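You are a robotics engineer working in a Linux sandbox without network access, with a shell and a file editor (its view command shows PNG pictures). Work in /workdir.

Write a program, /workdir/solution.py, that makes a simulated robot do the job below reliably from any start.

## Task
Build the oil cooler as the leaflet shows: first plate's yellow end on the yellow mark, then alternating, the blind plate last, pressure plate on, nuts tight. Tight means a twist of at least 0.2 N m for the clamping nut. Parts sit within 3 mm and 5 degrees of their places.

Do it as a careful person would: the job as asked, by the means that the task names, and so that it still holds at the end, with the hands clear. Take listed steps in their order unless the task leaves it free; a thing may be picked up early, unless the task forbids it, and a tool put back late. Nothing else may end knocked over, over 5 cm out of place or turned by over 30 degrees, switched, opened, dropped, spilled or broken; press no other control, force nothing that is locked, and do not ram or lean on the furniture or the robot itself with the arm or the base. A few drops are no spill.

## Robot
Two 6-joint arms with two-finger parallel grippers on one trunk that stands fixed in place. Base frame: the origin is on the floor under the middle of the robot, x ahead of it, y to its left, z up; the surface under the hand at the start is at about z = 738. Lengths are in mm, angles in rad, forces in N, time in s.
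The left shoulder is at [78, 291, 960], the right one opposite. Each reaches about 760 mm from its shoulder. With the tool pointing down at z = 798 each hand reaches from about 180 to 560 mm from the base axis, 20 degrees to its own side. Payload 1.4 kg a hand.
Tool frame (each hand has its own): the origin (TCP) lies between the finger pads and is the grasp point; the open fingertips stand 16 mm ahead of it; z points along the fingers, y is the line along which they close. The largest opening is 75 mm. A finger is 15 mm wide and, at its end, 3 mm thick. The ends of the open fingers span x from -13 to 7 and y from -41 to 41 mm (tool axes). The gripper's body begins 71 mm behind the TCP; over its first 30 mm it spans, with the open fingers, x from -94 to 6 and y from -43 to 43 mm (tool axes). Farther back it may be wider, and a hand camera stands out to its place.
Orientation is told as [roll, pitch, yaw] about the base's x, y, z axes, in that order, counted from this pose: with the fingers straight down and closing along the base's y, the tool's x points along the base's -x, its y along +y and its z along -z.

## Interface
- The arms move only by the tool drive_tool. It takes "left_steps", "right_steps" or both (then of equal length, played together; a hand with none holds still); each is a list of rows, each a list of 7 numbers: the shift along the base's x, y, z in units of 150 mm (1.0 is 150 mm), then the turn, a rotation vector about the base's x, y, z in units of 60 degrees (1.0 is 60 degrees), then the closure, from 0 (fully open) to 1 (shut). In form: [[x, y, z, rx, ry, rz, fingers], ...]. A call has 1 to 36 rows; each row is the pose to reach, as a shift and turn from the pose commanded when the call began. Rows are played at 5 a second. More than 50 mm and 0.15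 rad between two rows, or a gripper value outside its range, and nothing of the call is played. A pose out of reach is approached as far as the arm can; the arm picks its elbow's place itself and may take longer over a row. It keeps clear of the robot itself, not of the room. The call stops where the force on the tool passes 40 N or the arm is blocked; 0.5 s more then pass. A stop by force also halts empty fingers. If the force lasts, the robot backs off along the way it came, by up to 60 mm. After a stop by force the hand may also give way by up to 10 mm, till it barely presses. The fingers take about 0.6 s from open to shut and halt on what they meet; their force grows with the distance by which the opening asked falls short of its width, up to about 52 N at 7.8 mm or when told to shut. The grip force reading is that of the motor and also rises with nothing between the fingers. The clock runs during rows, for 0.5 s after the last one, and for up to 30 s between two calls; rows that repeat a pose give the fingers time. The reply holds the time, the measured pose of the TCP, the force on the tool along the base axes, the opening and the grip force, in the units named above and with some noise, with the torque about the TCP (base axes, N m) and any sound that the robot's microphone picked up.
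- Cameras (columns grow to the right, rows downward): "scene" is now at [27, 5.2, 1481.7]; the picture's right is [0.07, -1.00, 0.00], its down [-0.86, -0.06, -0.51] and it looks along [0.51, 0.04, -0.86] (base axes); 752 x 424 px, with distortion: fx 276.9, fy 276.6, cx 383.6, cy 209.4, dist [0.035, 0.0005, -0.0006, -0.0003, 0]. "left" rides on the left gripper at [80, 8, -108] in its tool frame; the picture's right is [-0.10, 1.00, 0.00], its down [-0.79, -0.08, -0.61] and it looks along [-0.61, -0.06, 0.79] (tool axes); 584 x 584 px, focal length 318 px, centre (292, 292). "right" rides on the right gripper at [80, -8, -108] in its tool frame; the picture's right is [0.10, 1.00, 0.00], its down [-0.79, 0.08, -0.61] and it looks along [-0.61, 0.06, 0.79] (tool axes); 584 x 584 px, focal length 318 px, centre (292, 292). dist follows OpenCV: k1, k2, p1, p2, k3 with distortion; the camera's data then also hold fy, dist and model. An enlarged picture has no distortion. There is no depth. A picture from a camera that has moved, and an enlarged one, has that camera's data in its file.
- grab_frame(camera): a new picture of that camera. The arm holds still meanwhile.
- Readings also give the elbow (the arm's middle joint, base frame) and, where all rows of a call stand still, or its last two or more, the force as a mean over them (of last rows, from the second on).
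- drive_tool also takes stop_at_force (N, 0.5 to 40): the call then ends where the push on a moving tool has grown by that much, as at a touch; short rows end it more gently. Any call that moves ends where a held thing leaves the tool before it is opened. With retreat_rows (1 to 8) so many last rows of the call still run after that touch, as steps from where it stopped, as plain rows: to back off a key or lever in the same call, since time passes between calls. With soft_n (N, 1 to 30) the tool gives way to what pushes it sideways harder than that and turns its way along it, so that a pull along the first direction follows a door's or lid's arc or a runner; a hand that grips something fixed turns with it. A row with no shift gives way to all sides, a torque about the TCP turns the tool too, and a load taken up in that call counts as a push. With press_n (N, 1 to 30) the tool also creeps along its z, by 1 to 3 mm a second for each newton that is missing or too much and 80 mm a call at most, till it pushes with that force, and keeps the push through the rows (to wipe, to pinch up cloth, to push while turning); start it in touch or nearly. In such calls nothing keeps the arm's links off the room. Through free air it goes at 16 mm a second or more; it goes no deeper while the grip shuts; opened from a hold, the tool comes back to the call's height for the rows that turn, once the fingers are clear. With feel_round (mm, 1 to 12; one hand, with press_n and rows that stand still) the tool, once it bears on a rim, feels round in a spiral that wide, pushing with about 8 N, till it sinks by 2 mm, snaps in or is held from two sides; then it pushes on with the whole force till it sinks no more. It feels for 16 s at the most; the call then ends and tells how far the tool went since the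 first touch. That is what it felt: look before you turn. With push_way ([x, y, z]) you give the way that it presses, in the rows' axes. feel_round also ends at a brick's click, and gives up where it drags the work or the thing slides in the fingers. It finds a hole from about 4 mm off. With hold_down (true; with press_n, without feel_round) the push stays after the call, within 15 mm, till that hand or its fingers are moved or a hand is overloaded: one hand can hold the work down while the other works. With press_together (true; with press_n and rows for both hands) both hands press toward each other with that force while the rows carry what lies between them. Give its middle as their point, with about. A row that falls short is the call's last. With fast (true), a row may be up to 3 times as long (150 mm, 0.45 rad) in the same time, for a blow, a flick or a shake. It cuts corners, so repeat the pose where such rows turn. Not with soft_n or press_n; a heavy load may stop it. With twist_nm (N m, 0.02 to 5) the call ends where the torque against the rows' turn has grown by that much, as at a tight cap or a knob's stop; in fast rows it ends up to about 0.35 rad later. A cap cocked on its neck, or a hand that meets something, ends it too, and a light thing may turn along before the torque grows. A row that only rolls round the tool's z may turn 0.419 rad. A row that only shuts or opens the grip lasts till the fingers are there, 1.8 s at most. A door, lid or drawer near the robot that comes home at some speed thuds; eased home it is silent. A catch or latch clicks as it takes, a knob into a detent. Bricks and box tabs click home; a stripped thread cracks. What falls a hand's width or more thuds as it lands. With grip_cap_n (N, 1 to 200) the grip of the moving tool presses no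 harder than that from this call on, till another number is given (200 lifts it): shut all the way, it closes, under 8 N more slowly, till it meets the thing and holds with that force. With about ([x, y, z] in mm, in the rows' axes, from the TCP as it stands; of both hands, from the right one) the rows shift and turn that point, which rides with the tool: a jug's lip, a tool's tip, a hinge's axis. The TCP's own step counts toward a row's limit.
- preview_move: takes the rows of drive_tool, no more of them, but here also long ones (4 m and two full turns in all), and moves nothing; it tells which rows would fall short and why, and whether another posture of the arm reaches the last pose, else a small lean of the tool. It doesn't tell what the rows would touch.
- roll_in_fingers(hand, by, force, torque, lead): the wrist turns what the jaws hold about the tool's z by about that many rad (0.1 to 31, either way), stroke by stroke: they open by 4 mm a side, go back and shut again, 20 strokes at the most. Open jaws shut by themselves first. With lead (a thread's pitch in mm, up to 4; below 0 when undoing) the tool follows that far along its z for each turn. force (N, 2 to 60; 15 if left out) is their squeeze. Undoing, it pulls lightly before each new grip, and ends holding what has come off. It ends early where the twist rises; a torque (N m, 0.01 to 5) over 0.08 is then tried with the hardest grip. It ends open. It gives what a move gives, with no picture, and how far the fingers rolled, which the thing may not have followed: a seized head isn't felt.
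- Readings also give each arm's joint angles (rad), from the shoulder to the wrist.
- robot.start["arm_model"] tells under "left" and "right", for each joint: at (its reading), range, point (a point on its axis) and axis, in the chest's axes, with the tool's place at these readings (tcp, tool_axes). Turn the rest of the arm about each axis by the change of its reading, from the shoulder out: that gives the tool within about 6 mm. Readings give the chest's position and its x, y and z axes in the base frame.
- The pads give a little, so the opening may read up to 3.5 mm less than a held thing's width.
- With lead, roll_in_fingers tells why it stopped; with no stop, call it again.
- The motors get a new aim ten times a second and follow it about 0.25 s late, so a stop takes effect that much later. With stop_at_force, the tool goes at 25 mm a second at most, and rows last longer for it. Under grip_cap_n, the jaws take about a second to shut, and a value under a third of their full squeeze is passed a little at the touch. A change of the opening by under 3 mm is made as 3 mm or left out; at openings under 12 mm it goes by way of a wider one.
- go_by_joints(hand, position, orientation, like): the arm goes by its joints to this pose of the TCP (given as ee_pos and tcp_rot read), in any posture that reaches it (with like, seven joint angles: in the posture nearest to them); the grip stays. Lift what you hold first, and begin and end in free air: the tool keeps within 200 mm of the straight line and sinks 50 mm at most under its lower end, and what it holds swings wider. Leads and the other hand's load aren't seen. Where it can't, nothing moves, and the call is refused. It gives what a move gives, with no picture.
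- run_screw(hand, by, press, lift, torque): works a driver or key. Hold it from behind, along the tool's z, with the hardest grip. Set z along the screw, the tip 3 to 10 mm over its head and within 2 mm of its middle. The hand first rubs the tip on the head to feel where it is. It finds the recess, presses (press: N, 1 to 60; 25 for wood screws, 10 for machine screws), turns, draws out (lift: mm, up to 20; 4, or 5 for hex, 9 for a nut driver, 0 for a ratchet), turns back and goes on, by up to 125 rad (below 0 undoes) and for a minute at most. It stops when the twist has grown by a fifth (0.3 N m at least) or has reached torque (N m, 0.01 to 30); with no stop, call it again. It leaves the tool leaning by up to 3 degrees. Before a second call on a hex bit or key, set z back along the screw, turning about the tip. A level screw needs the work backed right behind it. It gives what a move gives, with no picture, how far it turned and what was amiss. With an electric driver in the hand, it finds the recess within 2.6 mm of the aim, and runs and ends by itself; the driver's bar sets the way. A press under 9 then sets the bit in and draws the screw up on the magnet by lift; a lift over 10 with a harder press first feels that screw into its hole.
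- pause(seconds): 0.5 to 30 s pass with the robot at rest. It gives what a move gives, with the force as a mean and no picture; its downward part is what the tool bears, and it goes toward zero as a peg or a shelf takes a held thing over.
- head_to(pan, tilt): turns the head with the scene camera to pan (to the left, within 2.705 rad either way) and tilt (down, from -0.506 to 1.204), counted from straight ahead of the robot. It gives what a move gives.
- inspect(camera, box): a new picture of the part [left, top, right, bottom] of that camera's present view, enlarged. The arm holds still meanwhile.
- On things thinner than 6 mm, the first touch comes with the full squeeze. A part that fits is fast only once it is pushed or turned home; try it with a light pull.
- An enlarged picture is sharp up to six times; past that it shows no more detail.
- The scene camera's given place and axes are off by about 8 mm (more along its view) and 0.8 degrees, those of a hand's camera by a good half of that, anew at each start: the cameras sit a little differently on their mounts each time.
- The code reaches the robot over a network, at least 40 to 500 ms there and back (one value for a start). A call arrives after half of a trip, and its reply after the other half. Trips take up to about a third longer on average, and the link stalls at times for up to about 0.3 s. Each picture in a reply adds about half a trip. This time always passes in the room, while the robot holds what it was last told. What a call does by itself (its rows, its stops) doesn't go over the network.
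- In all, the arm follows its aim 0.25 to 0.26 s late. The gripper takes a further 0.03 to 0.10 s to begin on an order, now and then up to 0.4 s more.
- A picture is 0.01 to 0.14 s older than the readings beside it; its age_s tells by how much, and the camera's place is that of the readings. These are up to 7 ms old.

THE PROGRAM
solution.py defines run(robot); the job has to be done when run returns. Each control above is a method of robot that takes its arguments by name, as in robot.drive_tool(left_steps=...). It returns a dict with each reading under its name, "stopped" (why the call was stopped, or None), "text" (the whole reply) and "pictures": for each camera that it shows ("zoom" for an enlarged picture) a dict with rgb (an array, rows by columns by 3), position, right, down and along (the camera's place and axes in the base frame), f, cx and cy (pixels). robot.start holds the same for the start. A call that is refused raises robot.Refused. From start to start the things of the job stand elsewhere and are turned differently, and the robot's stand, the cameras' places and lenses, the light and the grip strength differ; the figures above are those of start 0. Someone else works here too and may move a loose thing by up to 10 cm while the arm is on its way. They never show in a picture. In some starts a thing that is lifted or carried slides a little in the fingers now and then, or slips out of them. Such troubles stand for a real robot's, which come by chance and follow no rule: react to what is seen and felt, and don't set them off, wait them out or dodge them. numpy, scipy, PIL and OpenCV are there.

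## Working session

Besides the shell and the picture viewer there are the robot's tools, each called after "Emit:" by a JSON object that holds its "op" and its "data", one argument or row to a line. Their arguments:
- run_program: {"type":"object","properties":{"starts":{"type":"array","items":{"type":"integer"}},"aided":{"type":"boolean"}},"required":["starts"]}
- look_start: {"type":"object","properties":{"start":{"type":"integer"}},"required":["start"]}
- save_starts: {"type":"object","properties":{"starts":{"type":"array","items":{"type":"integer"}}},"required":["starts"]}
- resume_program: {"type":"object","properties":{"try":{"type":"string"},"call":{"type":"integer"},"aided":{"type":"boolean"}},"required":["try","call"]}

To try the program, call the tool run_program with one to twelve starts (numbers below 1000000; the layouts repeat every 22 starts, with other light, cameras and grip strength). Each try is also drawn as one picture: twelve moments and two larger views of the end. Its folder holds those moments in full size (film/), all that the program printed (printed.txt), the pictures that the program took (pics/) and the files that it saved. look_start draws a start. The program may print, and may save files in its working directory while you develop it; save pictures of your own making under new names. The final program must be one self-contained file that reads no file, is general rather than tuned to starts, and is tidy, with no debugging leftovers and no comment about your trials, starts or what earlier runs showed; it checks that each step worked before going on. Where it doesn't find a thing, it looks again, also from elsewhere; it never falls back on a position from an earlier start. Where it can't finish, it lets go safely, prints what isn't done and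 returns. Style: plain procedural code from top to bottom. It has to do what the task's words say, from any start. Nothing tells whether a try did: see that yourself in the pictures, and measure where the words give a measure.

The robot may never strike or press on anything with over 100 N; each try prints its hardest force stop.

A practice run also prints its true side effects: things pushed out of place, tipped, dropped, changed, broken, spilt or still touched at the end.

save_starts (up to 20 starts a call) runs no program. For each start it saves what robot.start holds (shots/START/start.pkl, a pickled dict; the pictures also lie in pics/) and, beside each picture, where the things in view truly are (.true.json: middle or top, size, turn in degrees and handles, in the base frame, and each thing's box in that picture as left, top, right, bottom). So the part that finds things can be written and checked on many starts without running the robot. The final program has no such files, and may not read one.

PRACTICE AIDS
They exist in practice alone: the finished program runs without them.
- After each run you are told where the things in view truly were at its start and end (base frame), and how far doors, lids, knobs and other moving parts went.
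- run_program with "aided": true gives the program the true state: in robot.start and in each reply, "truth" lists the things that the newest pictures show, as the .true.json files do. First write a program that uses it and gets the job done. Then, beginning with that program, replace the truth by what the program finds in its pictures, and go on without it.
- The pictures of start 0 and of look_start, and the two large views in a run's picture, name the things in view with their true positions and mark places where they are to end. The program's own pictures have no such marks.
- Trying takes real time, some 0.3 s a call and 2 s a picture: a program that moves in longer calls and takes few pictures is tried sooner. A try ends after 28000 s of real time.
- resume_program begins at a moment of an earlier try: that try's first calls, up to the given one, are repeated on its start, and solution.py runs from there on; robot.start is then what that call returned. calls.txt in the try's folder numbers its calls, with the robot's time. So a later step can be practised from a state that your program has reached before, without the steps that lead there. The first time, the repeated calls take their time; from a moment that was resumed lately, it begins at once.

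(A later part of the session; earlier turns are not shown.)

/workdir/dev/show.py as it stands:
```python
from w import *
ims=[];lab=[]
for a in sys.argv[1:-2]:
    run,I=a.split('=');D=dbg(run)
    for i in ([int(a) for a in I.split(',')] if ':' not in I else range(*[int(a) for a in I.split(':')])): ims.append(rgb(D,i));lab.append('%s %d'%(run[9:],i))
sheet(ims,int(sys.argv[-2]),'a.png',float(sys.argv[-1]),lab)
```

```bash
cd /workdir && cp dev/final_049.py solution.py; cat runs/050_start502/notes.txt | cut -c1-330; cd dev; python show.py 050_start502=0,2,4,1,3,5 3 0.6 && echo ok
```

```text
[c2 p1 340s] start (646.50, 207.00, 769.10) (-0.33, 0.17, 1.36) 30.90 0.10 (-5.20, 0.30, 0.60) (0.00, -0.06, -0.03) None ((blind plate, (652.00, 114.00, 763.00), -102.00, 0), (plate rest, (657.00, 114.00, 754.00), -97.00, 0))
[c5 p3 343s] shut (647.70, 207.20, 769.30) (-0.33, 0.17, 1.36) 22.10 51.00 (-5.00, 0.10, 1.20) (-0.04, -0.05, 0.00) None ((blind plate, (653.00, 114.00, 763.00), -99.00, 0), (plate rest, (656.00, 114.00, 754.00), -97.00, 0))
[c8 p5 347s] lift (649.40, 206.60, 785.80) (-0.33, 0.17, 1.36) 15.80 17.00 (-1.20, 1.30, 2.80) (0.03, 0.08, 0.03) None ((blind plate, (629.00, 126.00, 822.00), -112.00, 70))
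[c8 p5 347s] END 605.40
ok
```

View /workdir/dev/a.png

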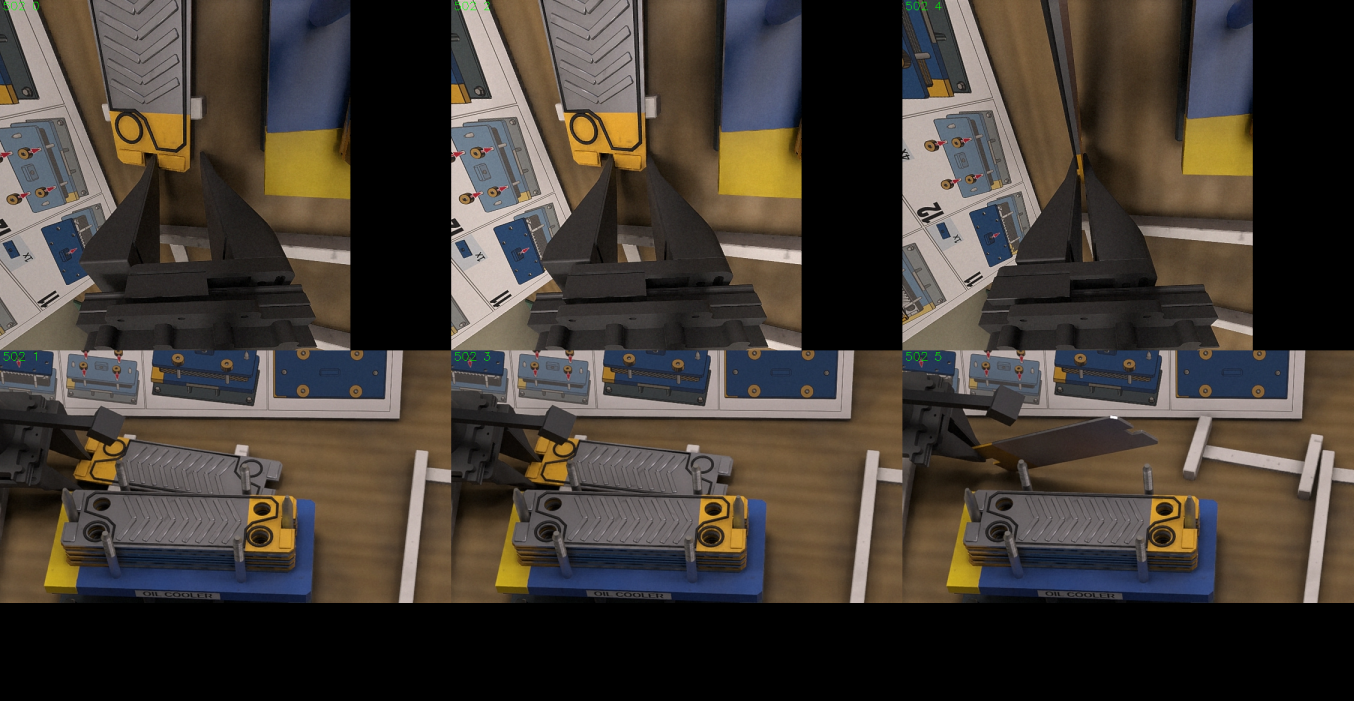

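```bash
cd /workdir; ls; cmp solution.py dev/final_049.py && echo same; wc -l src/*.py; cat build.sh
```

```text
build.sh
dev
pics
runs
shots
solution.py
src
start0
same
  184 src/a_geometry.py
  368 src/b_vision.py
  192 src/c_motion.py
  238 src/d_looking.py
  223 src/e_planning.py
  254 src/f_handling.py
  142 src/g_nuts.py
  125 src/h_job.py
   47 src/z_debug.py
 1773 total
#!/bin/bash
# build.sh [experiment.py] : development build;  build.sh final : clean build
cd /workdir/src
if [ "$1" = final ]; then cat [a-y]_*.py | grep -v '#dbg$' > ../solution.py
else cat [a-y]_*.py $1 z_debug.py > ../solution.py; fi
python -m py_compile ../solution.py; rm -rf ../__pycache__
```

```bash
cd /workdir; cat src/e_planning.py
```

```text
# ---------------------------------------------------------------- choosing grips

OUT_OF_REACH = 1000.0       # the least that a pose costs which the arm cannot take
FAILURE = 25.0              # what a grip costs more for each time that it has failed


def cheapest(ways, is_possible):
    """Of ways that begin with their cost, the cheapest one within reach that is possible, or None."""
    return next((way for way in sorted(ways, key=lambda way: way[0])
                 if way[0] < OUT_OF_REACH and is_possible(*way[1:])), None)


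def block(T, low, high):
    """An obstacle: a box between two corners in the frame T."""
    return inv(T @ pose(np.add(low, high) / 2)), np.subtract(high, low) / 2


def obstacles(without=None):
    """The cooler as far as it is built, and the loose parts."""
    base = world["base"]
    blocks = [block(base, (-115, -55, -BASE_HEIGHT), (115, 55, -44)), block(base, (-110, -50, -44), (110, 50, 0))]
    blocks += [block(base, (x - 4, y - 4, 0), (x + 4, y + 4, PIN_HEIGHT)) for x, y in PINS]
    blocks += [block(base, (x - 4, y - 4, 0), (x + 4, y + 4, STUD_HEIGHT)) for x, y in STUDS]
    placed = [(kind, part["pose"]) for kind, parts in world["parts"].items() for part in parts if part is not without]
    if world["top"]:
        placed.append((world["top"][0], base @ world["top"][1]))
    return blocks + [block(T, *box) for kind, T in placed for box in BODIES[kind]]


@functools.cache
def hand_points(hand, opening):
    """Points on the fingers, the gripper's body, the wrist and the camera, in the tool's frame."""
    points = []
    for up in np.arange(0, 80, 5.0):
        back = np.interp(up, [0, 6, 26, 41, 51, 66], [-4, -11, -28, -43, -54, -94])
        thick = np.interp(up, [0, 26, 63], [2, 7, 25])
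        points += [(x, s * (opening / 2 + y), TIP - up) for x in np.linspace(back, 6, 2 + int((6 - back) / 8))
                   for y in np.linspace(0, thick, 2 + int(thick / 10)) for s in (1, -1)]
    points += itertools.product(np.linspace(-94, 6, 11), np.linspace(-50, 50, 11), (-65, -90))
    points += [(-44 + 38 * np.cos(a), 38 * np.sin(a), z) for a in np.arange(0, 6.2, 0.39) for z in range(-260, -90, 20)]
    points += itertools.product(range(9, 100, 10), 8 * SIDE[hand] + np.array([-13, 0, 13]), (-103, -129))
    return np.array(points, float)


def clearance(points, blocks):
    beyond = [np.abs(apply(T, points)) - half for T, half in blocks]
    return min((norm(np.maximum(d, 0), axis=1) + np.minimum(d.max(1), 0)).min() for d in beyond)


def make_grip(spot, yaw, tilt, lean, width, slack, cost, final):
    """A way to hold a part: the tool's pose in the part's frame, with the higher fingertip at the spot's depth.

    A final grip leaves free what has to go onto the cooler; the others only serve to bring a part nearer."""
    upright = rz(yaw * DEG) @ rx(lean * DEG)
    R, opening = upright @ facing(0, tilt * DEG), width + slack
    tips = np.array(spot, float) - upright[:, 2] * opening / 2 * abs(np.tan(lean * DEG))
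    lowest = tips[2] - np.abs(R[2, :2]) @ [5, opening / 2 + 2]
    tips += upright[:, 2] * max(0, 0.5 - PLATE_ON_RAILS - lowest)
    return dict(hold=pose(tips - R @ [1, 0, TIP], R), up=upright[:, 2], width=width * np.cos(lean * DEG),
                opening=opening, lean=abs(lean), cost=cost, final=final)


GRIPS = {
    "plate": [make_grip((0, 0, -5), yaw, tilt, lean, 58, 12, abs(tilt + 20) / 10 + abs(lean), tilt < -8)
              for yaw in (0, 180) for tilt in (-31, -26, -20, -14, 0, 15) for lean in (0, 5, -5)]
    + [make_grip((x, 0, -2.5), yaw, tilt, 0, 58, 12, 30 + abs(tilt) / 10 + abs(x) / 10, False)
       for x in (0, 25, -25) for yaw in (0, 180) for tilt in (-30, -15, 0, 15, 25)]
    + [make_grip((end * 91.7, y, -6), 90 - 90 * end, tilt, lean, 23.6, 7,
                 10 + abs(tilt + 10) / 10 + lean ** 2 / 20, False)
       for end in (1, -1) for y in (17.2, -17.2) for tilt in range(-20, 31, 10) for lean in range(-22, 23, 2)],
    "cover": [make_grip((0, 0, 9), yaw, tilt, 0, 14, 24, abs(tilt + 20) / 10, True)
              for yaw in (0, 180) for tilt in range(-45, 1, 5)]
    + [make_grip((0, 0, 9), yaw, tilt, 0, 40, 18, 10 + abs(tilt + 10) / 10, True)
       for yaw in (90, 270) for tilt in range(-40, 1, 10)],
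    "nut": [make_grip((0, 0, -9), yaw, tilt, 0, 26, 14, abs(tilt + 15) / 10, True)
            for yaw in range(0, 360, 15) for tilt in (0, -8, -15, -22, -28, -34, -40)]}
PUSHES = {end: [make_grip((end * 104, y, 0.5), 90 - 90 * end, tilt, lean, 0, 0, (abs(tilt) + abs(lean)) / 5, False)
                for y in (15, -15) for tilt in range(-30, 11, 10) for lean in range(-28, 29, 4)] for end in (1, -1)}


def strain(hand, T):
    """What working at a pose costs: the arm is the less exact, the more it is stretched."""
    spare = spare_reach(hand, T)
    return OUT_OF_REACH - 10 * spare if spare < 0 else 8 * np.exp(-spare / 10)


def taking(hand, grip, T):
    """What it costs to take a part at T; a grip counts the more, the more often it has failed there."""
    tool = T @ grip["hold"]
    return strain(hand, tool) + FAILURE * sum(norm((tool - failed)[:3, 3]) < 12 for failed in arms[hand]["failed"])


def is_clear(hand, grip, T, blocks, margin=4.0):
    """Whether the hand can come down on a part at T without touching anything else."""
    points = apply(T @ grip["hold"], hand_points(hand, grip["opening"]))
    return (np.all(points[:, 2] > world["table"] + room_over(points, margin > 0) + margin - 6)
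            and all(clearance(points + height * T[:3, :3] @ grip["up"], blocks) > margin for height in (0, 25)))


def can_move(part, hand, grip, rest, margin):
    return rest is None or all(is_clear(hand, grip, T, obstacles(part), margin) for T in (part["pose"], rest))


def best_grip(T, blocks, choice, margin):
    grips = [(cost + taking(hand, grip, T), hand, grip) for cost, hand, grip in choice if cost < OUT_OF_REACH]
    return cheapest(grips, lambda hand, grip: is_clear(hand, grip, T, blocks, margin))


def has_room(kind, T, blocks, margin=8.0):
    (left, near, bottom), (right, far, _) = BODIES[kind][0]
    underside = list(itertools.product(np.linspace(left, right, 20), np.linspace(near, far, 5), (bottom,)))
    return clearance(apply(T, underside), blocks) > margin


def low_way(hand, grip, hold, A, B, blocks):
    """The tool's path that takes a plate from A to B without lifting it further, or None if things are in its way.

    It runs straight, or with a bend around the cooler's end."""
    base, bends = world["base"], [raised(A, max(0, (B - A)[2, 3]))]
    (_, y, z), (x, _, _) = apply(inv(base), [bends[0][:3, 3], B[:3, 3]])
    bends += [pose(apply(base, [x + wider * np.sign(x), y + farther * np.sign(y), z]), rz(turn * DEG) @ A[:3, :3])
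              for farther in (0, 10) for turn in (0, 8, -8) for wider in (30, 55, 10)]
    for bend in bends if norm(gap(A, B)[3:]) < 1 else ():
        path = [within_reach(hand, T @ hold) for T in between(A, bend, 22) + between(bend, B, 22)]
        if all(has_room("plate", T, blocks, 6) and is_clear(hand, grip, T, blocks) for T in path @ inv(hold)):
            return path
    return None


def over_seat(base, seat, height, roll=0.0):
    """A part's pose at a height over the base and above its seat, rolled about the base's long axis."""
    return base @ pose([*seat[:2, 3], height], rx(roll) @ seat[:3, :3])


def seating(hand, kind, hold, seats, height=None):
    """The cheapest way to bring a held part onto one of its seats: cost, seat, and the roll that the reach asks for."""
    most, height = {"plate": 8, "cover": 2, "nut": 0}[kind], height or ON_TIPS[kind] + 8
    ways = [(strain(hand, over_seat(world["base"], seat, height, roll * DEG) @ hold) + 0.6 * abs(roll),
             seat, roll * DEG) for seat in seats for roll in range(-most, most + 1)]
    return min(ways, key=lambda way: way[0])


def plan(kind, parts, seats, margin):
    """The next move toward getting one of the parts onto a seat: part, hand, grip, and a place to put it down first
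    if no hand can do it well in one go. None if there is no such move."""
    finals = [(grip["cost"] + seating(hand, kind, grip["hold"], seats)[0], hand, grip)
              for hand in SIDE for grip in GRIPS[kind] if grip["final"]]
    others = [(grip["cost"] + FAILURE, hand, grip) for hand in SIDE for grip in GRIPS[kind] if not grip["lean"]]
    ways = [(way[0] + norm((world["base"] - part["pose"])[:3, 3]) / 30, part, *way[1:], None) for part in parts
            if (way := best_grip(part["pose"], obstacles(part), finals, margin))]
    for part in parts if all(way[0] > 2 * FAILURE for way in ways) else ():
        blocks = obstacles(part)
        rests = [(way[0] + norm((T - part["pose"])[:3, 3]) / 50, norm(gap(part["pose"], T)[3:]), T)
                 for T in free_rests(kind, blocks) if (way := best_grip(T, blocks, finals + others, margin))]
        for hand, grip in itertools.product(SIDE, GRIPS[kind]):
            first = grip["cost"] + taking(hand, grip, part["pose"])
            if first < OUT_OF_REACH:
                ways += [(first + turn * (1 + grip["lean"] ** 2 / 10) + strain(hand, T @ grip["hold"]) + then,
                          part, hand, grip, T) for then, turn, T in rests]
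    way = cheapest(ways, functools.partial(can_move, margin=margin))
    return way and way[1:]


def plan_push(plates, margin):
    """A push with the shut fingers that slides a plate lengthwise to where a hand can take it; or None."""
    choice, ways = [(grip["cost"], hand, grip) for hand in SIDE for grip in GRIPS["plate"]], []
    for plate, end, distance in itertools.product(plates, PUSHES, (30, 50, 70)):
        T, blocks = plate["pose"], obstacles(plate)
        rest = pose(-end * distance * levelled(T)[:3, 0]) @ T
        if has_room("plate", rest, blocks, 0) and best_grip(rest, blocks, choice, 4):
            ways += [(distance + grip["cost"] + taking(hand, grip, T) + strain(hand, rest @ grip["hold"]),
                      plate, hand, grip, rest) for hand in SIDE for grip in PUSHES[end]]
    way = cheapest(ways, functools.partial(can_move, margin=margin))
    return way and way[1:]


def plan_righting(nuts, margin):
    """A move that tips a fallen nut toward upright, or at least brings it to where a hand can do so; or None."""
    yaws, tilts, ways = np.arange(0, 360, 15) * DEG, np.arange(-42, 31, 12) * DEG, []

    def around(nut, yaw, tilt):
        R = facing(yaw, tilt)
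        return pose(apply(nut, [0, 0, -KNURL_HEIGHT / 2]) - R @ [1, 0, TIP - 2], R)

    def grip_on(nut, yaw, tilt):
        return dict(hold=inv(nut) @ around(nut, yaw, tilt), up=nut[2, :3], width=26, opening=40, final=False)

    def tipping_place(hand, T, blocks):
        ends = tilts[[0, -1]]
        places = [(sum(strain(hand, around(rest, yaw, end)) for end in ends) + norm((rest - T)[:3, 3]) / 100, rest, yaw)
                  for rest in world["rests"]["nut"] if has_room("nut", rest, blocks) for yaw in yaws]
        return cheapest(places, lambda rest, yaw: all(
            is_clear(hand, grip_on(rest, yaw, end), rest, blocks, margin + 3) for end in ends))

    for nut, hand in itertools.product(nuts, SIDE):
        T = nut["pose"]
        across = yaws if abs(T[2, 2]) > 0.99 else np.arctan2(T[1, 2], T[0, 2]) + np.array([0, np.pi])
        place = tipping_place(hand, T, obstacles(nut))
        for yaw, tilt, end in itertools.product(across, tilts, tilts) if place else ():
            grip = grip_on(T, yaw, tilt)
            rest = resting_nut(apply(place[1], [0, 0, -NUT_HEIGHT]), facing(place[2], end) @ grip["hold"][:3, :3].T)
            quarters = np.searchsorted([33, 112], tilt_of(rest) / DEG)       # of a turn, that it will settle at
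            cost = place[0] + taking(hand, grip, T) + 100 * quarters + abs(tilt_of(rest) / DEG - 90 * quarters)
            ways.append((cost, nut, hand, grip, rest))
    way = cheapest(ways, lambda nut, hand, grip, _: is_clear(hand, grip, nut["pose"], obstacles(nut), margin))
    return way and way[1:]


def next_move(kind, parts, seats):
    for margin in (4.0, 1.0, 0.0):
        way = (plan(kind, parts, seats, margin) or (kind == "plate" and plan_push(parts, margin))
               or (kind == "nut" and plan_righting(parts, margin)))
        if way:
            return way
    raise Missing(f"no {kind} was found that a hand can get at")


def free_rests(kind, blocks):
    """Poses where a part can be put down for a while: places that other parts have left."""
    return [T @ pose(R=rz(turn)) for T in world["rests"][kind] if has_room(kind, T, blocks)
            for turn in np.arange(0, 360, 45 if kind == "nut" else 180) * DEG]
```

```bash
cd /workdir; cat src/f_handling.py
```

```text
# ---------------------------------------------------------------- handling the parts

def look_at_lying(hand, kind, T, radius):
    """The lying part near T as this hand's camera sees it."""
    pic, best = hand_picture(hand), (None, 0.6)
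    for around in [raised(T, height) for height in (0, 6, -6)]:
        if best[1] < 0.8:
            found = [find_nut(pic, around, radius)] if kind == "nut" else find_lying(
                pic, kind, around, (radius, radius), np.arange(-9, 10, 3) * DEG, 2)
            best = max([best] + found, key=lambda part: part[1])
    note("lying", kind, best[0] is not None and gap(T, best[0]) * [1, 1, 1, 57, 57, 57], best[1])  #dbg
    if best[0] is None:
        raise Trouble(f"the {kind} is not where it was")
    return best[0]


def look_at_nut(hand, T):
    """The pose of a nut near T, from its bore in an enlarged picture, and the quality of the fit."""
    camera = dict(arms[hand]["view"], pose=tool_pose(hand) @ arms[hand]["mount"])
    pic = hand_picture(hand, zoom_box(camera, T[:3, 3], 56))
    guesses = search_bores(pic, T, (14, 14), 2) + [raised(T, height) for height in (0, 2, -2, 4, -4)]
    return best_fit(pic, SHAPES["bore"], guesses, (5, 5, 5, 0.1, 0.1, 0.001))


def look_at_held(hand, kind):
    """Measures how the part sits in the fingers; tells by how many mm its rim has moved there."""
    arm, tool = arms[hand], tool_pose(hand)
    if arm["opening"] < arm["grip"]["width"] - 5:
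        raise Trouble(f"the {kind} has left the fingers")
    if kind == "nut" and not arm["grip"]["final"]:
        return 0.0
    if kind == "nut":
        T, quality = look_at_nut(hand, tool @ inv(arm["hold"]))
    else:
        pic, pivot, slack = hand_picture(hand), pose([1, 0, TIP - 4]), (5, 5, 5, 0.1, 0.1, 0.1)
        guesses = [tool @ pivot @ pose(shift, ry(turn * DEG)) @ inv(pivot) @ inv(arm["hold"])
                   for shift in ((0, 0, 0), (0, 0, 4), (7, 0, 0), (-7, 0, 0)) for turn in (0, 5, -5, 12, -12)]
        unmoved = fit(pic, SHAPES[kind], guesses[0], slack, (4, 3, 2, 2))
        T, quality = max(unmoved, best_fit(pic, SHAPES[kind], guesses, slack), key=lambda result: result[1])
    hold = inv(T) @ tool_pose(hand)
    change = gap(inv(arm["hold"]), inv(hold))
    note("held", kind, change * [1, 1, 1, 57, 57, 57], quality, arm["opening"])  #dbg
    trace("held", kind=kind, T=T, cam=tool_pose(hand) @ arm["mount"], tool=tool, q=quality)  #dbg
    if quality < 0.6:
        raise Unseen(f"the {kind} is not seen in the fingers")
    arm["hold"] = hold
    return norm(change[:3]) + (13 if kind == "nut" else 90) * norm(change[3:])


def look_at_base(pic, near, top):
    """The base's pose as a camera finds it from where it is now: roughly with the top part's help, then without."""
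    for hand, arm in arms.items():
        if arm["grip"]:
            pic = mask_out(pic, tool_pose(hand) @ inv(arm["hold"]), corners(*BODIES[arm["taken"][0]][0]))
    slack, model = (8, 8, 6, 0.015, 0.015, 0.03), base_shape(top, False)
    shifts = sorted(itertools.product(range(-18, 19, 6), (-6, 0, 6), (0,)), key=norm)
    base, _ = best_fit(pic, base_shape(top), [pose(shift) @ near for shift in shifts], slack, (24, 16, 10, 6, 4))
    base, _ = fit(pic, model, base, slack, (8, 6, 4, 3, 2, 2))
    shifts = 2 * np.vstack([np.zeros(3), np.eye(3), -np.eye(3)])
    base, quality = best_fit(pic, model, [base @ pose(shift) for shift in shifts], slack, (6, 4, 3, 2, 2))
    note("base", gap(world["base"], base) * [1, 1, 1, 57, 57, 57], quality)  #dbg
    trace("base", T=base, cam=pic["pose"], near=near, top=top, taken=list(world["studs taken"]), q=quality)  #dbg
    if quality < 0.5:
        raise Unseen("the base is not seen in its place")
    return base


def home_in(hand, T, tool, look):
    """Takes the tool to its pose in the frame of a thing near T, and looks until it is there. Gives the thing's pose.

    What is found that way holds in that posture, however far the arm lies off its readings."""
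    for _ in range(4):
        settle(hand, within_reach(hand, T @ tool), (2, 3, 1))
        T = look(T)
        if miss(hand, T @ tool)[0] < 3.5:
            break
    return T


def sight_seat(hand, kind, grip, seats):
    """The base's pose as the empty hand sees it from where it will hold a part over its seat, hiding the base."""
    def look(near):
        return look_at_base(hand_picture(hand), near, world["top"])

    _, seat, roll = seating(hand, kind, grip["hold"], seats)
    tool = over_seat(pose(), seat, ON_TIPS[kind] + 5, roll) @ grip["hold"]
    travel(hand, within_reach(hand, raised(world["base"] @ tool, 40)), carry_height(kind))
    return home_in(hand, look(world["base"]), tool, look)


def reach_down(hand, kind, part, grip):
    """Brings the fingers down beside a part; gives its pose as this hand has seen it."""
    T = part["pose"]
    arms[hand]["failed"].append(T @ grip["hold"])      # taken back once the fingers have closed on the part

    def above(height):
        return T @ pose(height * grip["up"]) @ grip["hold"]

    def look(near, radius=12):
        seen = part["pose"] = look_at_lying(hand, kind, near, radius)
        if spare_reach(hand, seen @ grip["hold"]) < -3.5 or not is_clear(hand, grip, seen, obstacles(part), -2):
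            note("MOVED", spare_reach(hand, seen @ grip["hold"]))  #dbg
            raise Moved(f"the {kind} does not lie where this hand can take it")
        return seen

    travel(hand, within_reach(hand, stepped_back(above(45), 25 * grip["final"]), T[:3, 3]), carry_height(kind))
    T = look(T, 28)
    for _ in range(4):
        T = home_in(hand, T, inv(T) @ above(22), look)
        settle(hand, above(11), (1.2, 2.5, 0.7))
        follow(hand, [above(7), above(3), above(0)])
        for _ in range(2):
            if miss(hand, above(0))[1] > 1.5:
                follow(hand, [above(0)])
        note("down", miss(hand, above(0)), spare_reach(hand, above(0)))  #dbg
        if np.all(miss(hand, above(0))[:2] < 3):
            return T
    raise Trouble(f"the fingers did not get down beside the {kind}")


def push(hand, start, shift):
    """Shifts the tool in short steps, and stops where that meets resistance."""
    for T in between(start, pose(shift) @ start, 8):
        follow(hand, [T])
        note("push", miss(hand, T))  #dbg
        if miss(hand, T)[0] > 8:
            break


def pick_up(hand, kind, part, grip, T):
    arm = arms[hand]
    set_fingers(hand, 0)
    note("shut", arm["opening"], grip["width"])  #dbg
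    if not -4 < arm["opening"] - grip["width"] < 2.5:
        raise Trouble(f"the fingers did not close on the {kind}")
    arm.update(grip=grip, hold=inv(T) @ tool_pose(hand), load=WEIGHTS[kind], taken=(kind, T))
    arm["failed"].pop()
    world["parts"][kind] = [other for other in world["parts"][kind] if other is not part]
    move(hand, within_reach(hand, raised(tool_pose(hand), 20)), 7)
    look_at_held(hand, kind)


def stepped_back(tool, distance):
    """The tool's pose shifted level, toward its camera's side."""
    return pose(distance * unit(tool[:3, 0] * [1, 1, 0])) @ tool


def carry_height(kind):
    return world["base"][2, 3] + PIN_HEIGHT + (55 if kind == "cover" else 45)


def let_go(hand):
    arm = arms[hand]
    set_fingers(hand, arm["grip"]["opening"])
    arm.update(grip=None, load=0.0)


def rise(hand, height=None):
    """Draws the fingers out upward and lifts the hand to a height, or clear of the cooler's pins."""
    now = tool_pose(hand)
    lift = (height or carry_height("nut") - 12) - now[2, 3]
    if lift > 8:
        out = pose(min(lift, 24) * unit([0, 0, 1] - now[2, 1] * now[:3, 1])) @ now
        path = between(now, out, 8) + between(out, raised(out, max(0, lift - 24)), 15)
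        follow(hand, [within_reach(hand, T, T[:3, 3]) for T in path])


def withdraw(hand):
    rise(hand)
    park(hand)


def make_ready(hand, opening):
    """Gives a hand the room to work; its fingers take this opening as it moves on."""
    withdraw(OTHER[hand])
    rise(hand)
    arms[hand]["closure"] = 1 - opening / 75


def cooler_picture():
    for hand in SIDE:
        withdraw(hand)
    return scene_picture(world["base"][:3, 3] + [0, 0, 20], 380)


def put_down(hand, kind, T):
    """Carries the held part to T and leaves it there. A plate, which an ear holds less surely, is carried low."""
    arm = arms[hand]
    now = tool_pose(hand) @ inv(arm["hold"])
    path = kind == "plate" and low_way(hand, arm["grip"], arm["hold"], now, raised(T, 18), obstacles())
    note("low way", bool(path))  #dbg
    if path:
        follow(hand, path)
    else:
        travel(hand, within_reach(hand, raised(T, 30) @ arm["hold"]), carry_height(kind))
    with contextlib.suppress(Unseen):
        look_at_held(hand, kind)
    settle(hand, raised(T, 14) @ arm["hold"], (3, 5, 1))
    follow(hand, [raised(T, height) @ arm["hold"] for height in (8, 4, 1, -2)])
    let_go(hand)
    rise(hand, T[2, 3] + 45)


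def stack_part(hand, base, kind, seats):
    """Lowers the held plate or cover along the pins onto the stack."""
    arm, on_tips = arms[hand], ON_TIPS[kind]
    _, seat, roll = seating(hand, kind, arm["hold"], seats)

    def tool_at(height):
        return pose([shift, 0, 0]) @ over_seat(base, seat, height, roll) @ arm["hold"]

    for shift in (0, 0, 3, -3):
        travel(hand, within_reach(hand, tool_at(on_tips + 16)), carry_height(kind))
        look_at_held(hand, kind)
        settle(hand, tool_at(on_tips + 5), (0.9, 2.5, 0.5))
        note("hover", miss(hand, tool_at(on_tips + 5)), spare_reach(hand, tool_at(on_tips + 5)), roll / DEG, shift)  #dbg
        follow(hand, [tool_at(height) for height in on_tips - np.arange(0, 17, 4)])
        moved = look_at_held(hand, kind)
        note("on pins", moved, gap(over_seat(base, seat, on_tips - 16, roll), tool_pose(hand) @ inv(arm["hold"])) * [1, 1, 1, 57, 57, 57])  #dbg
        if moved < 5 and miss(hand, tool_at(on_tips - 16))[1] < 7:
            break
    else:
        raise Trouble(f"the {kind} does not go onto the pins")
    on_pins, roll = tool_at(on_tips - 16), seating(hand, kind, arm["hold"], [seat], seat[2, 3] + 8)[2]
    tips = apply(inv(base) @ tool_at(0), hand_points(hand, arm["grip"]["opening"]))[:, 2].min()
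    lowest = seat[2, 3] + max(-3, -1 - tips)
    follow(hand, between(on_pins, tool_at(lowest), 7))
    note("low", lowest - seat[2, 3], miss(hand, tool_at(lowest)))  #dbg
    let_go(hand)
    rise(hand)
    move(hand, within_reach(hand, raised(stepped_back(tool_pose(hand), 70), 20)))
    if not is_seated(hand_picture(hand), kind, seat):
        raise Trouble(f"the {kind} is not in its seat")


def is_seated(pic, kind, seat):
    """Whether the picture shows the plate or cover in its seat; if so, it is the cooler's new top."""
    try:
        base = look_at_base(pic, world["base"], (kind, seat))
    except Unseen:
        return False
    (T, quality), (_, turned) = [fit(pic, SHAPES[kind], base @ seat @ pose(R=rz(turn)), (5, 5, 5, 0.05, 0.05, 0.05),
                                     (8, 5, 3, 2, 2)) for turn in (0, np.pi)]
    higher, distance = gap(base @ seat, T)[2], norm((pic["pose"] - T)[:3, 3])
    off = gap(base @ seat, along_sight(pic, T, -higher))
    note("SEATED?", off * [1, 1, 0, 57, 57, 57] + [0, 0, higher, 0, 0, 0], quality, turned, truth("plate", base[:3, 3] + [0, 0, 70]))  #dbg
    trace("seated", kind=kind, T=T, cam=pic["pose"], q=quality)  #dbg
    seated = (quality > max(0.6, turned if kind == "plate" else 0)
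              and norm(off[:2]) < 3 and abs(higher) < 2 + distance / 300 and norm(off[3:]) < 3 * DEG)
    if seated:
        world["top"] = kind, nudge(seat, off * [1, 1, 0, 0, 0, 1]) if kind == "plate" else seat
    return seated
```

```bash
cd /workdir; cat src/a_geometry.py src/c_motion.py
```

```text
"""Builds the plate oil cooler: eight channel plates, the blind plate, the pressure plate and four nuts.

Lengths are in mm and poses are 4 x 4 matrices. A part's frame lies in the middle of its top face, with x toward its
yellow end and z up. The arms are first calibrated against the cooler's base; after that every part is found with the
head camera, measured again with the hand camera, and checked once it has been put in place.
"""
import contextlib
import functools
import itertools

import cv2
import numpy as np
from numpy.linalg import inv, norm
from scipy.optimize import least_squares
from scipy.spatial.transform import Rotation

SIDE = {"left": 1.0, "right": -1.0}
OTHER = {"left": "right", "right": "left"}
DOWN = np.diag([-1.0, 1.0, -1.0])
DEG = np.pi / 180
TIP = 12.3                  # fingertips ahead of the TCP
DROOP = np.array([0, 0.004, 0.007, 0, 0, 0])      # of the joints behind their motors, under the arm's weight
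BASE_HEIGHT = 52.0          # top of the cooler's base over the table
RAIL_HEIGHT = 14.0
PLATE_ON_RAILS = 16.0       # top of a plate's sheet over the table
PLATE_STEP = 4.0
COVER_THICKNESS = 8.0
NUT_HEIGHT = 16.0
KNURL_HEIGHT = 12.0         # the nut's wide upper part; a narrower collar is under it
KNURL_RADIUS = 12.8
COLLAR_RADIUS = 8.7
COVER_TOP = 9 * PLATE_STEP + COVER_THICKNESS
PIN_HEIGHT = 64.0
STUD_HEIGHT = 57.2
ON_TIPS = {"plate": PIN_HEIGHT + 2, "cover": PIN_HEIGHT + COVER_THICKNESS, "nut": STUD_HEIGHT + NUT_HEIGHT}
PINS = [(89.0, 0.0), (-89.0, 0.0)]
STUDS = [(52.0, 37.0), (-52.0, -37.0), (-52.0, 37.0), (52.0, -37.0)]
BODIES = {"plate": [((-95, -29, -2), (95, 29, 2))],       # the boxes that a part fills, by two corners each
          "cover": [((-107, -48, -COVER_THICKNESS), (107, 48, 0)), ((-20, -7, 0), (20, 7, 26))],
          "nut": [((-12, -12, -NUT_HEIGHT), (12, 12, 0))]}

world = {}                  # the robot, the base's pose, the head camera's correction, the parts seen last
arms = {}                   # for each hand: its readings, its commanded pose and its calibration


# ---------------------------------------------------------------- geometry

def rot(vector):
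    return cv2.Rodrigues(np.array(vector, float))[0]


def rotvec(R):
    return Rotation.from_matrix(R).as_rotvec()


def rx(angle):
    return rot([angle, 0, 0])


def ry(angle):
    return rot([0, angle, 0])


def rz(angle):
    return rot([0, 0, angle])


def pose(place=(0, 0, 0), R=np.eye(3)):
    T = np.eye(4)
    T[:3, :3], T[:3, 3] = R, place
    return T


def raised(T, height):
    return pose([0, 0, height]) @ T


def heading(T):
    return np.arctan2(T[1, 0], T[0, 0])


def levelled(T):
    return pose(T[:3, 3], rz(heading(T)))


def apply(T, points):
    return np.asarray(points, float) @ T[:3, :3].T + T[:3, 3]


def nudge(T, change):
    return T @ pose(change[:3], rot(change[3:]))


def gap(A, B):
    """The shift and turn that lead from A to B, in A's axes."""
    D = inv(A) @ B
    return np.r_[D[:3, 3], rotvec(D[:3, :3])]


def corners(low, high):
    return list(itertools.product(*zip(low, high)))


def tilt_of(T):
    return np.arccos(np.clip(T[2, 2], -1, 1))


def resting_nut(spot, R):
    """The pose of a nut with the axes R that touches the floor, with the middle of its knurl over a spot there."""
    rims = [(KNURL_RADIUS, 0), (KNURL_RADIUS, KNURL_HEIGHT), (COLLAR_RADIUS, NUT_HEIGHT)]
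    height = max(radius * np.sin(tilt_of(R)) + depth * R[2, 2] for radius, depth in rims)
    return pose(np.add(spot, [*R[:2, 2] * KNURL_HEIGHT / 2, height]), R)


def unit(vectors):
    return vectors / (norm(vectors, axis=-1, keepdims=True) + 1e-12)


def forward(hand, q):
    """The tool's pose for six joint angles."""
    s, forearm = SIDE[hand], 1.811 - q[1] - q[2]
    pitch = ry(q[1] + q[2] + q[3] - np.pi)
    R = pitch @ rx(s * (q[4] - np.pi / 2)) @ rz(s * q[5]) @ DOWN
    wrist = [20 + 264 * np.sin(q[1]) + 252.2 * np.cos(forearm), 0, 264 * np.cos(q[1]) + 252.2 * np.sin(forearm)]
    return pose([60, 300 * s, 960], rz(-s * q[0])) @ pose(wrist - 74 * pitch[:, 2] + R @ [44, 0, 166.3], R)


def inverse(hand, T):
    """The joint angles for a pose of the tool, and how many mm the arm could stretch further."""
    s, R = SIDE[hand], T[:3, :3]
    wrist = T[:3, 3] - R @ [44, 0, 166.3] - [60, 300 * s, 960]
    azimuth = np.arctan2(wrist[1], wrist[0])
    M = rz(-azimuth) @ R @ DOWN
    pitch, lean, roll = np.arctan2(M[0, 2], M[2, 2]), -np.arcsin(M[1, 2]), np.arctan2(M[1, 0], M[1, 1])
    out, up = np.hypot(wrist[0], wrist[1]) - 20 + 74 * np.sin(pitch), wrist[2] + 74 * np.cos(pitch)
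    span = np.hypot(out, up)
    bend = np.arccos(np.clip((span ** 2 - 264 ** 2 - 252.2 ** 2) / (2 * 264 * 252.2), -1, 1))
    rise = np.arctan2(up, out) + np.arctan2(252.2 * np.sin(bend), 264 + 252.2 * np.cos(bend))
    shoulder, elbow = np.pi / 2 - rise, 1.811 - np.pi / 2 + bend
    q = [-s * azimuth, shoulder, elbow, pitch + np.pi - shoulder - elbow, np.pi / 2 + s * lean, s * roll]
    return np.array(q), 516.2 - span


@functools.cache
def alignment(hand):
    """For a rad of offset in each joint, the shift and turn of the whole arm that best make up for it at the work."""
    moves, errors = [], []
    for corner in corners((300, 150 * SIDE[hand], 800), (450, 450 * SIDE[hand], 1000)):
        q = inverse(hand, pose(corner, DOWN))[0]
        *moved, place = [forward(hand, q + step)[:3, 3] for step in np.eye(7, 6) / 1e4]
        moves.append(np.c_[np.eye(3), np.cross(np.eye(3), place).T])
        errors.append((place - moved).T * 1e4)
    return np.linalg.lstsq(np.vstack(moves), np.vstack(errors), rcond=None)[0]


def offsets_at(hand, read):
    """How far the joints truly stand from their readings.

    Their own offsets show little in the TCP's place, as if the arm had been aligned with the work afterward. A
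    stretched arm cannot bend enough for that, so there the offsets show more."""
    own, T = arms[hand]["offsets"], forward(hand, read)
    step = (inverse(hand, nudge(pose(), alignment(hand) @ own / 1e3) @ T)[0] - inverse(hand, T)[0]) * 1e3
    return own + DROOP + step / max(1, np.abs(step).max() / 0.16)


def as_read(hand, q):
    """The readings at which the joints truly stand at q."""
    read = q
    for _ in range(3):
        read = q - offsets_at(hand, read)
    return read


def reserves(hand, T):
    """How far a pose lies within the arm's stretch, the wrist's bend and its roll; below zero it is out of reach."""
    q, stretch = inverse(hand, T)
    read = as_read(hand, q) if stretch > 0 else q
    wrist = [1.48, 2.02] - np.maximum(np.abs(read), np.abs(q) - 0.04)[[3, 5]]
    return stretch - 64.5 * max(0.22, 0.28 + q[2] - read[2]) ** 2, *200 * wrist


def spare_reach(hand, T):
    return min(reserves(hand, T))


# ---------------------------------------------------------------- moving the arms

FRICTION = np.array([0.0055, 0.013, 0.007, 0.0045, 0.005, 0.0045])     # how far each joint trails its command
STIFFNESS = np.array([80.0, 80.0, 80.0, 10.0, 10.0, 10.0])             # N m per rad of each joint
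LEVER = np.array([480.0, 520.0, 330.0, 240.0, 170.0, 90.0])            # mm at the work per rad of each joint
PLAY = 0.0024                                                          # of the first joint, behind its motor
WEIGHTS = {"plate": 0.5, "cover": 4.2, "nut": 0.4}


class Trouble(Exception):
    """A step did not go as it should have."""


class Unseen(Trouble):
    """A camera did not find what it was to look at."""


class Missing(Trouble):
    """The part that comes next is not among those seen."""


class Moved(Trouble):
    """A part does not lie where the grip that was chosen can take it."""


def play_left(turned):
    """The share of the first joint's lag that remains after a turn: a quick swing takes most of it up."""
    return 0.3 if abs(turned) > 1.5 * DEG else 1.0


def keep_pose(hand, T):
    arm = arms[hand]
    turned = inverse(hand, T)[0][0] - inverse(hand, arm.get("read", T))[0][0]
    arm.update(read=T, play=np.clip(arm["play"] - turned, -PLAY, PLAY) * play_left(turned))


def keep_readings(reply):
    for hand, arm in arms.items():
        R = Rotation.from_euler("xyz", reply[hand + "_tcp_rot"]).as_matrix() @ DOWN
        keep_pose(hand, pose(reply[hand + "_ee_pos"], R))
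        arm.update(opening=reply[hand + "_gripper_width"], torque=reply[hand + "_torque"],
                   angles=list(reply[hand + "_joint angles"]))


def readings(hand):
    return inverse(hand, arms[hand]["read"])[0] + [arms[hand]["play"], 0, 0, 0, 0, 0]


def joints(hand):
    return readings(hand) + offsets_at(hand, readings(hand))


def tool_pose(hand):
    """Where the tool truly is, by the readings and the calibration."""
    return forward(hand, joints(hand))


def between(A, B, step=30.0, turn=0.12):
    """Poses along the straight way from A to B, without A."""
    shift, spin = B[:3, 3] - A[:3, 3], rotvec(B[:3, :3] @ A[:3, :3].T)
    n = max(1, int(np.ceil(max(norm(shift) / step, norm(spin) / turn))))
    return [pose(A[:3, 3] + shift * k / n, rot(spin * k / n) @ A[:3, :3]) for k in range(1, n + 1)]


def command(hand, aims, **options):
    """Plays commanded poses; tells why the robot stopped, or None."""
    arm = arms[hand]
    pace = 2 if options.get("fast") else 1
    aims = [T for A, B in zip([arm["aim"]] + aims, aims) for T in between(A, B, 48, 0.148 * pace)]
    for first in range(0, len(aims), 36):
        part, now = aims[first:first + 36], arm["aim"]
        rows = np.round([[*(T - now)[:3, 3] / 150, *rotvec((T @ inv(now))[:3, :3]) / (60 * DEG), arm["closure"]]
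                         for T in part], 6)
        reply = world["robot"].drive_tool(**{hand + "_steps": rows.tolist()}, **options)
        keep_readings(reply)
        arm["aim"] = part[-1]
        if reply["stopped"] or ("out of reach" in reply["text"] and rows[:, :6].any()):
            note("STOPPED", hand, reply["text"])  #dbg
            for halted in arms.values() if reply["stopped"] else [arm]:
                halted["aim"] = halted["read"]
            return reply["stopped"] or "the pose was not reached"
    return None


def sag(hand, q):
    """How far the joints give way to each newton that hangs from the fingertips."""
    heights = [apply(forward(hand, q + step), [0, 0, TIP])[2] for step in np.eye(7, 6) / 1000]
    return (heights[6] - np.array(heights[:6])) / STIFFNESS


def follow(hand, path, **options):
    """Takes the tool along true poses, leading each joint by its friction and its load."""
    arm = arms[hand]
    start = passed = joints(hand)
    way, aims = np.zeros(6), []
    for T in path:
        q = inverse(hand, T)[0]
        moves = np.abs(q - passed) * LEVER > 0.4
        way = np.where(moves, np.sign(q - passed) * [play_left(2 * (q - passed)[0]), 1, 1, 1, 1, 1], way)
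        passed = np.where(moves, q, passed)
        aims.append(forward(hand, as_read(hand, q) + arm["bias"] + FRICTION * way - arm["load"] * sag(hand, q)))
    stopped = command(hand, aims, **options)
    trace("follow", hand=hand, start=start, q=q, end=joints(hand), bias=arm["bias"].copy(), way=way, n=len(path), load=arm["load"])  #dbg
    if stopped:
        raise Trouble(f"the {hand} arm was stopped: {stopped}")
    return (q - joints(hand)) * np.abs(way)


def glide(hand, path):
    """Follows a path through free air, and learns from how far the joints end short of it."""
    arm, short = arms[hand], follow(hand, path)
    arm["bias"] = np.clip(arm["bias"] + 0.15 * np.clip(short, -0.012, 0.012), -0.025, 0.025)


def move(hand, T, step=30.0):
    glide(hand, between(tool_pose(hand), T, step))


def miss(hand, T):
    """How far the tool is off T: sideways, in height, and by its turn at 50 mm from the TCP."""
    now = tool_pose(hand)
    return np.array([norm((now - T)[:2, 3]), abs((now - T)[2, 3]), 50 * norm(gap(now, T)[3:])])


def settle(hand, T, within=(1.0, 1.5, 0.7), tries=8):
    """Goes to T through free air and corrects until the tool rests there."""
    for _ in range(tries):
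        if np.all(miss(hand, T) < within):
            return
        move(hand, T, 15.0)


def set_fingers(hand, opening):
    arm = arms[hand]
    arm["closure"] = 1 - opening / 75
    command(hand, [arm["aim"]] * 2)


def facing(yaw, tilt=0.0):
    """The tool's axes: turned by yaw from straight down and tilted about the closing line (camera down if < 0)."""
    return rz(yaw) @ DOWN @ ry(tilt)


def within_reach(hand, T, pivot=None):
    """T, brought within the arm's reach: leaned about the pivot if there is one, else drawn toward the shoulder."""
    inward = unit(np.array([60 - T[0, 3], 300 * SIDE[hand] - T[1, 3], 0]))
    for step in range(150):
        stretch, bend, roll = reserves(hand, T)
        if bend < 0 or (stretch < 0 and pivot is not None and step < 30):
            about = pose(T[:3, 3] if pivot is None else pivot)
            T = about @ pose(R=rot(0.5 * DEG * np.cross([0, 0, 1], inward))) @ inv(about) @ T
        elif stretch < 0:
            T = pose(max(1, -stretch) * inward) @ T
        elif roll < -2:
            T = T @ pose(R=rz(0.5 * DEG * SIDE[hand] * np.sign(inverse(hand, T)[0][5])))
        else:
            break
    return T


def travel(hand, goal, height):
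    """Rises to the height, crosses over there by the way that the wrist can turn, and sinks to the goal."""
    now = tool_pose(hand)
    A, B = [within_reach(hand, raised(T, max(0, height - T[2, 3]))) for T in (now, goal)]
    yaw_a, yaw_b = [SIDE[hand] * (q[5] - q[0]) for q in (inverse(hand, A)[0], inverse(hand, B)[0])]
    lean_a, lean_b = rz(-yaw_a) @ A[:3, :3], rz(-yaw_b) @ B[:3, :3]
    shift, spin = B[:3, 3] - A[:3, 3], rotvec(lean_b @ lean_a.T)
    n = 1 + int(max(norm(shift) / 40, np.hypot(yaw_b - yaw_a, norm(spin)) / 0.135))
    across = [pose(A[:3, 3] + k * shift, rz(yaw_a + k * (yaw_b - yaw_a)) @ rot(k * spin) @ lean_a)
              for k in np.arange(1, n + 1) / n]
    glide(hand, [within_reach(hand, T) for T in between(now, A) + [A] + across + between(B, goal)])


def parking_pose(hand):
    return pose([190, 530 * SIDE[hand], 1005], DOWN)


def is_parked(hand):
    return norm((tool_pose(hand) - parking_pose(hand))[:3, 3]) < 50


def park(hand):
    """Takes a hand aside. Rows only shift its commanded pose, so that pose is then given outright, against drift."""
    arm, robot = arms[hand], world["robot"]
    if not is_parked(hand):
        travel(hand, parking_pose(hand), 980)
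        place, turn = arm["aim"][:3, 3], Rotation.from_matrix(arm["aim"][:3, :3] @ DOWN).as_euler("xyz")
        with contextlib.suppress(robot.Refused):
            keep_readings(robot.go_by_joints(hand=hand, position=place.tolist(), orientation=turn.tolist(),
                                             like=arm["angles"]))
```

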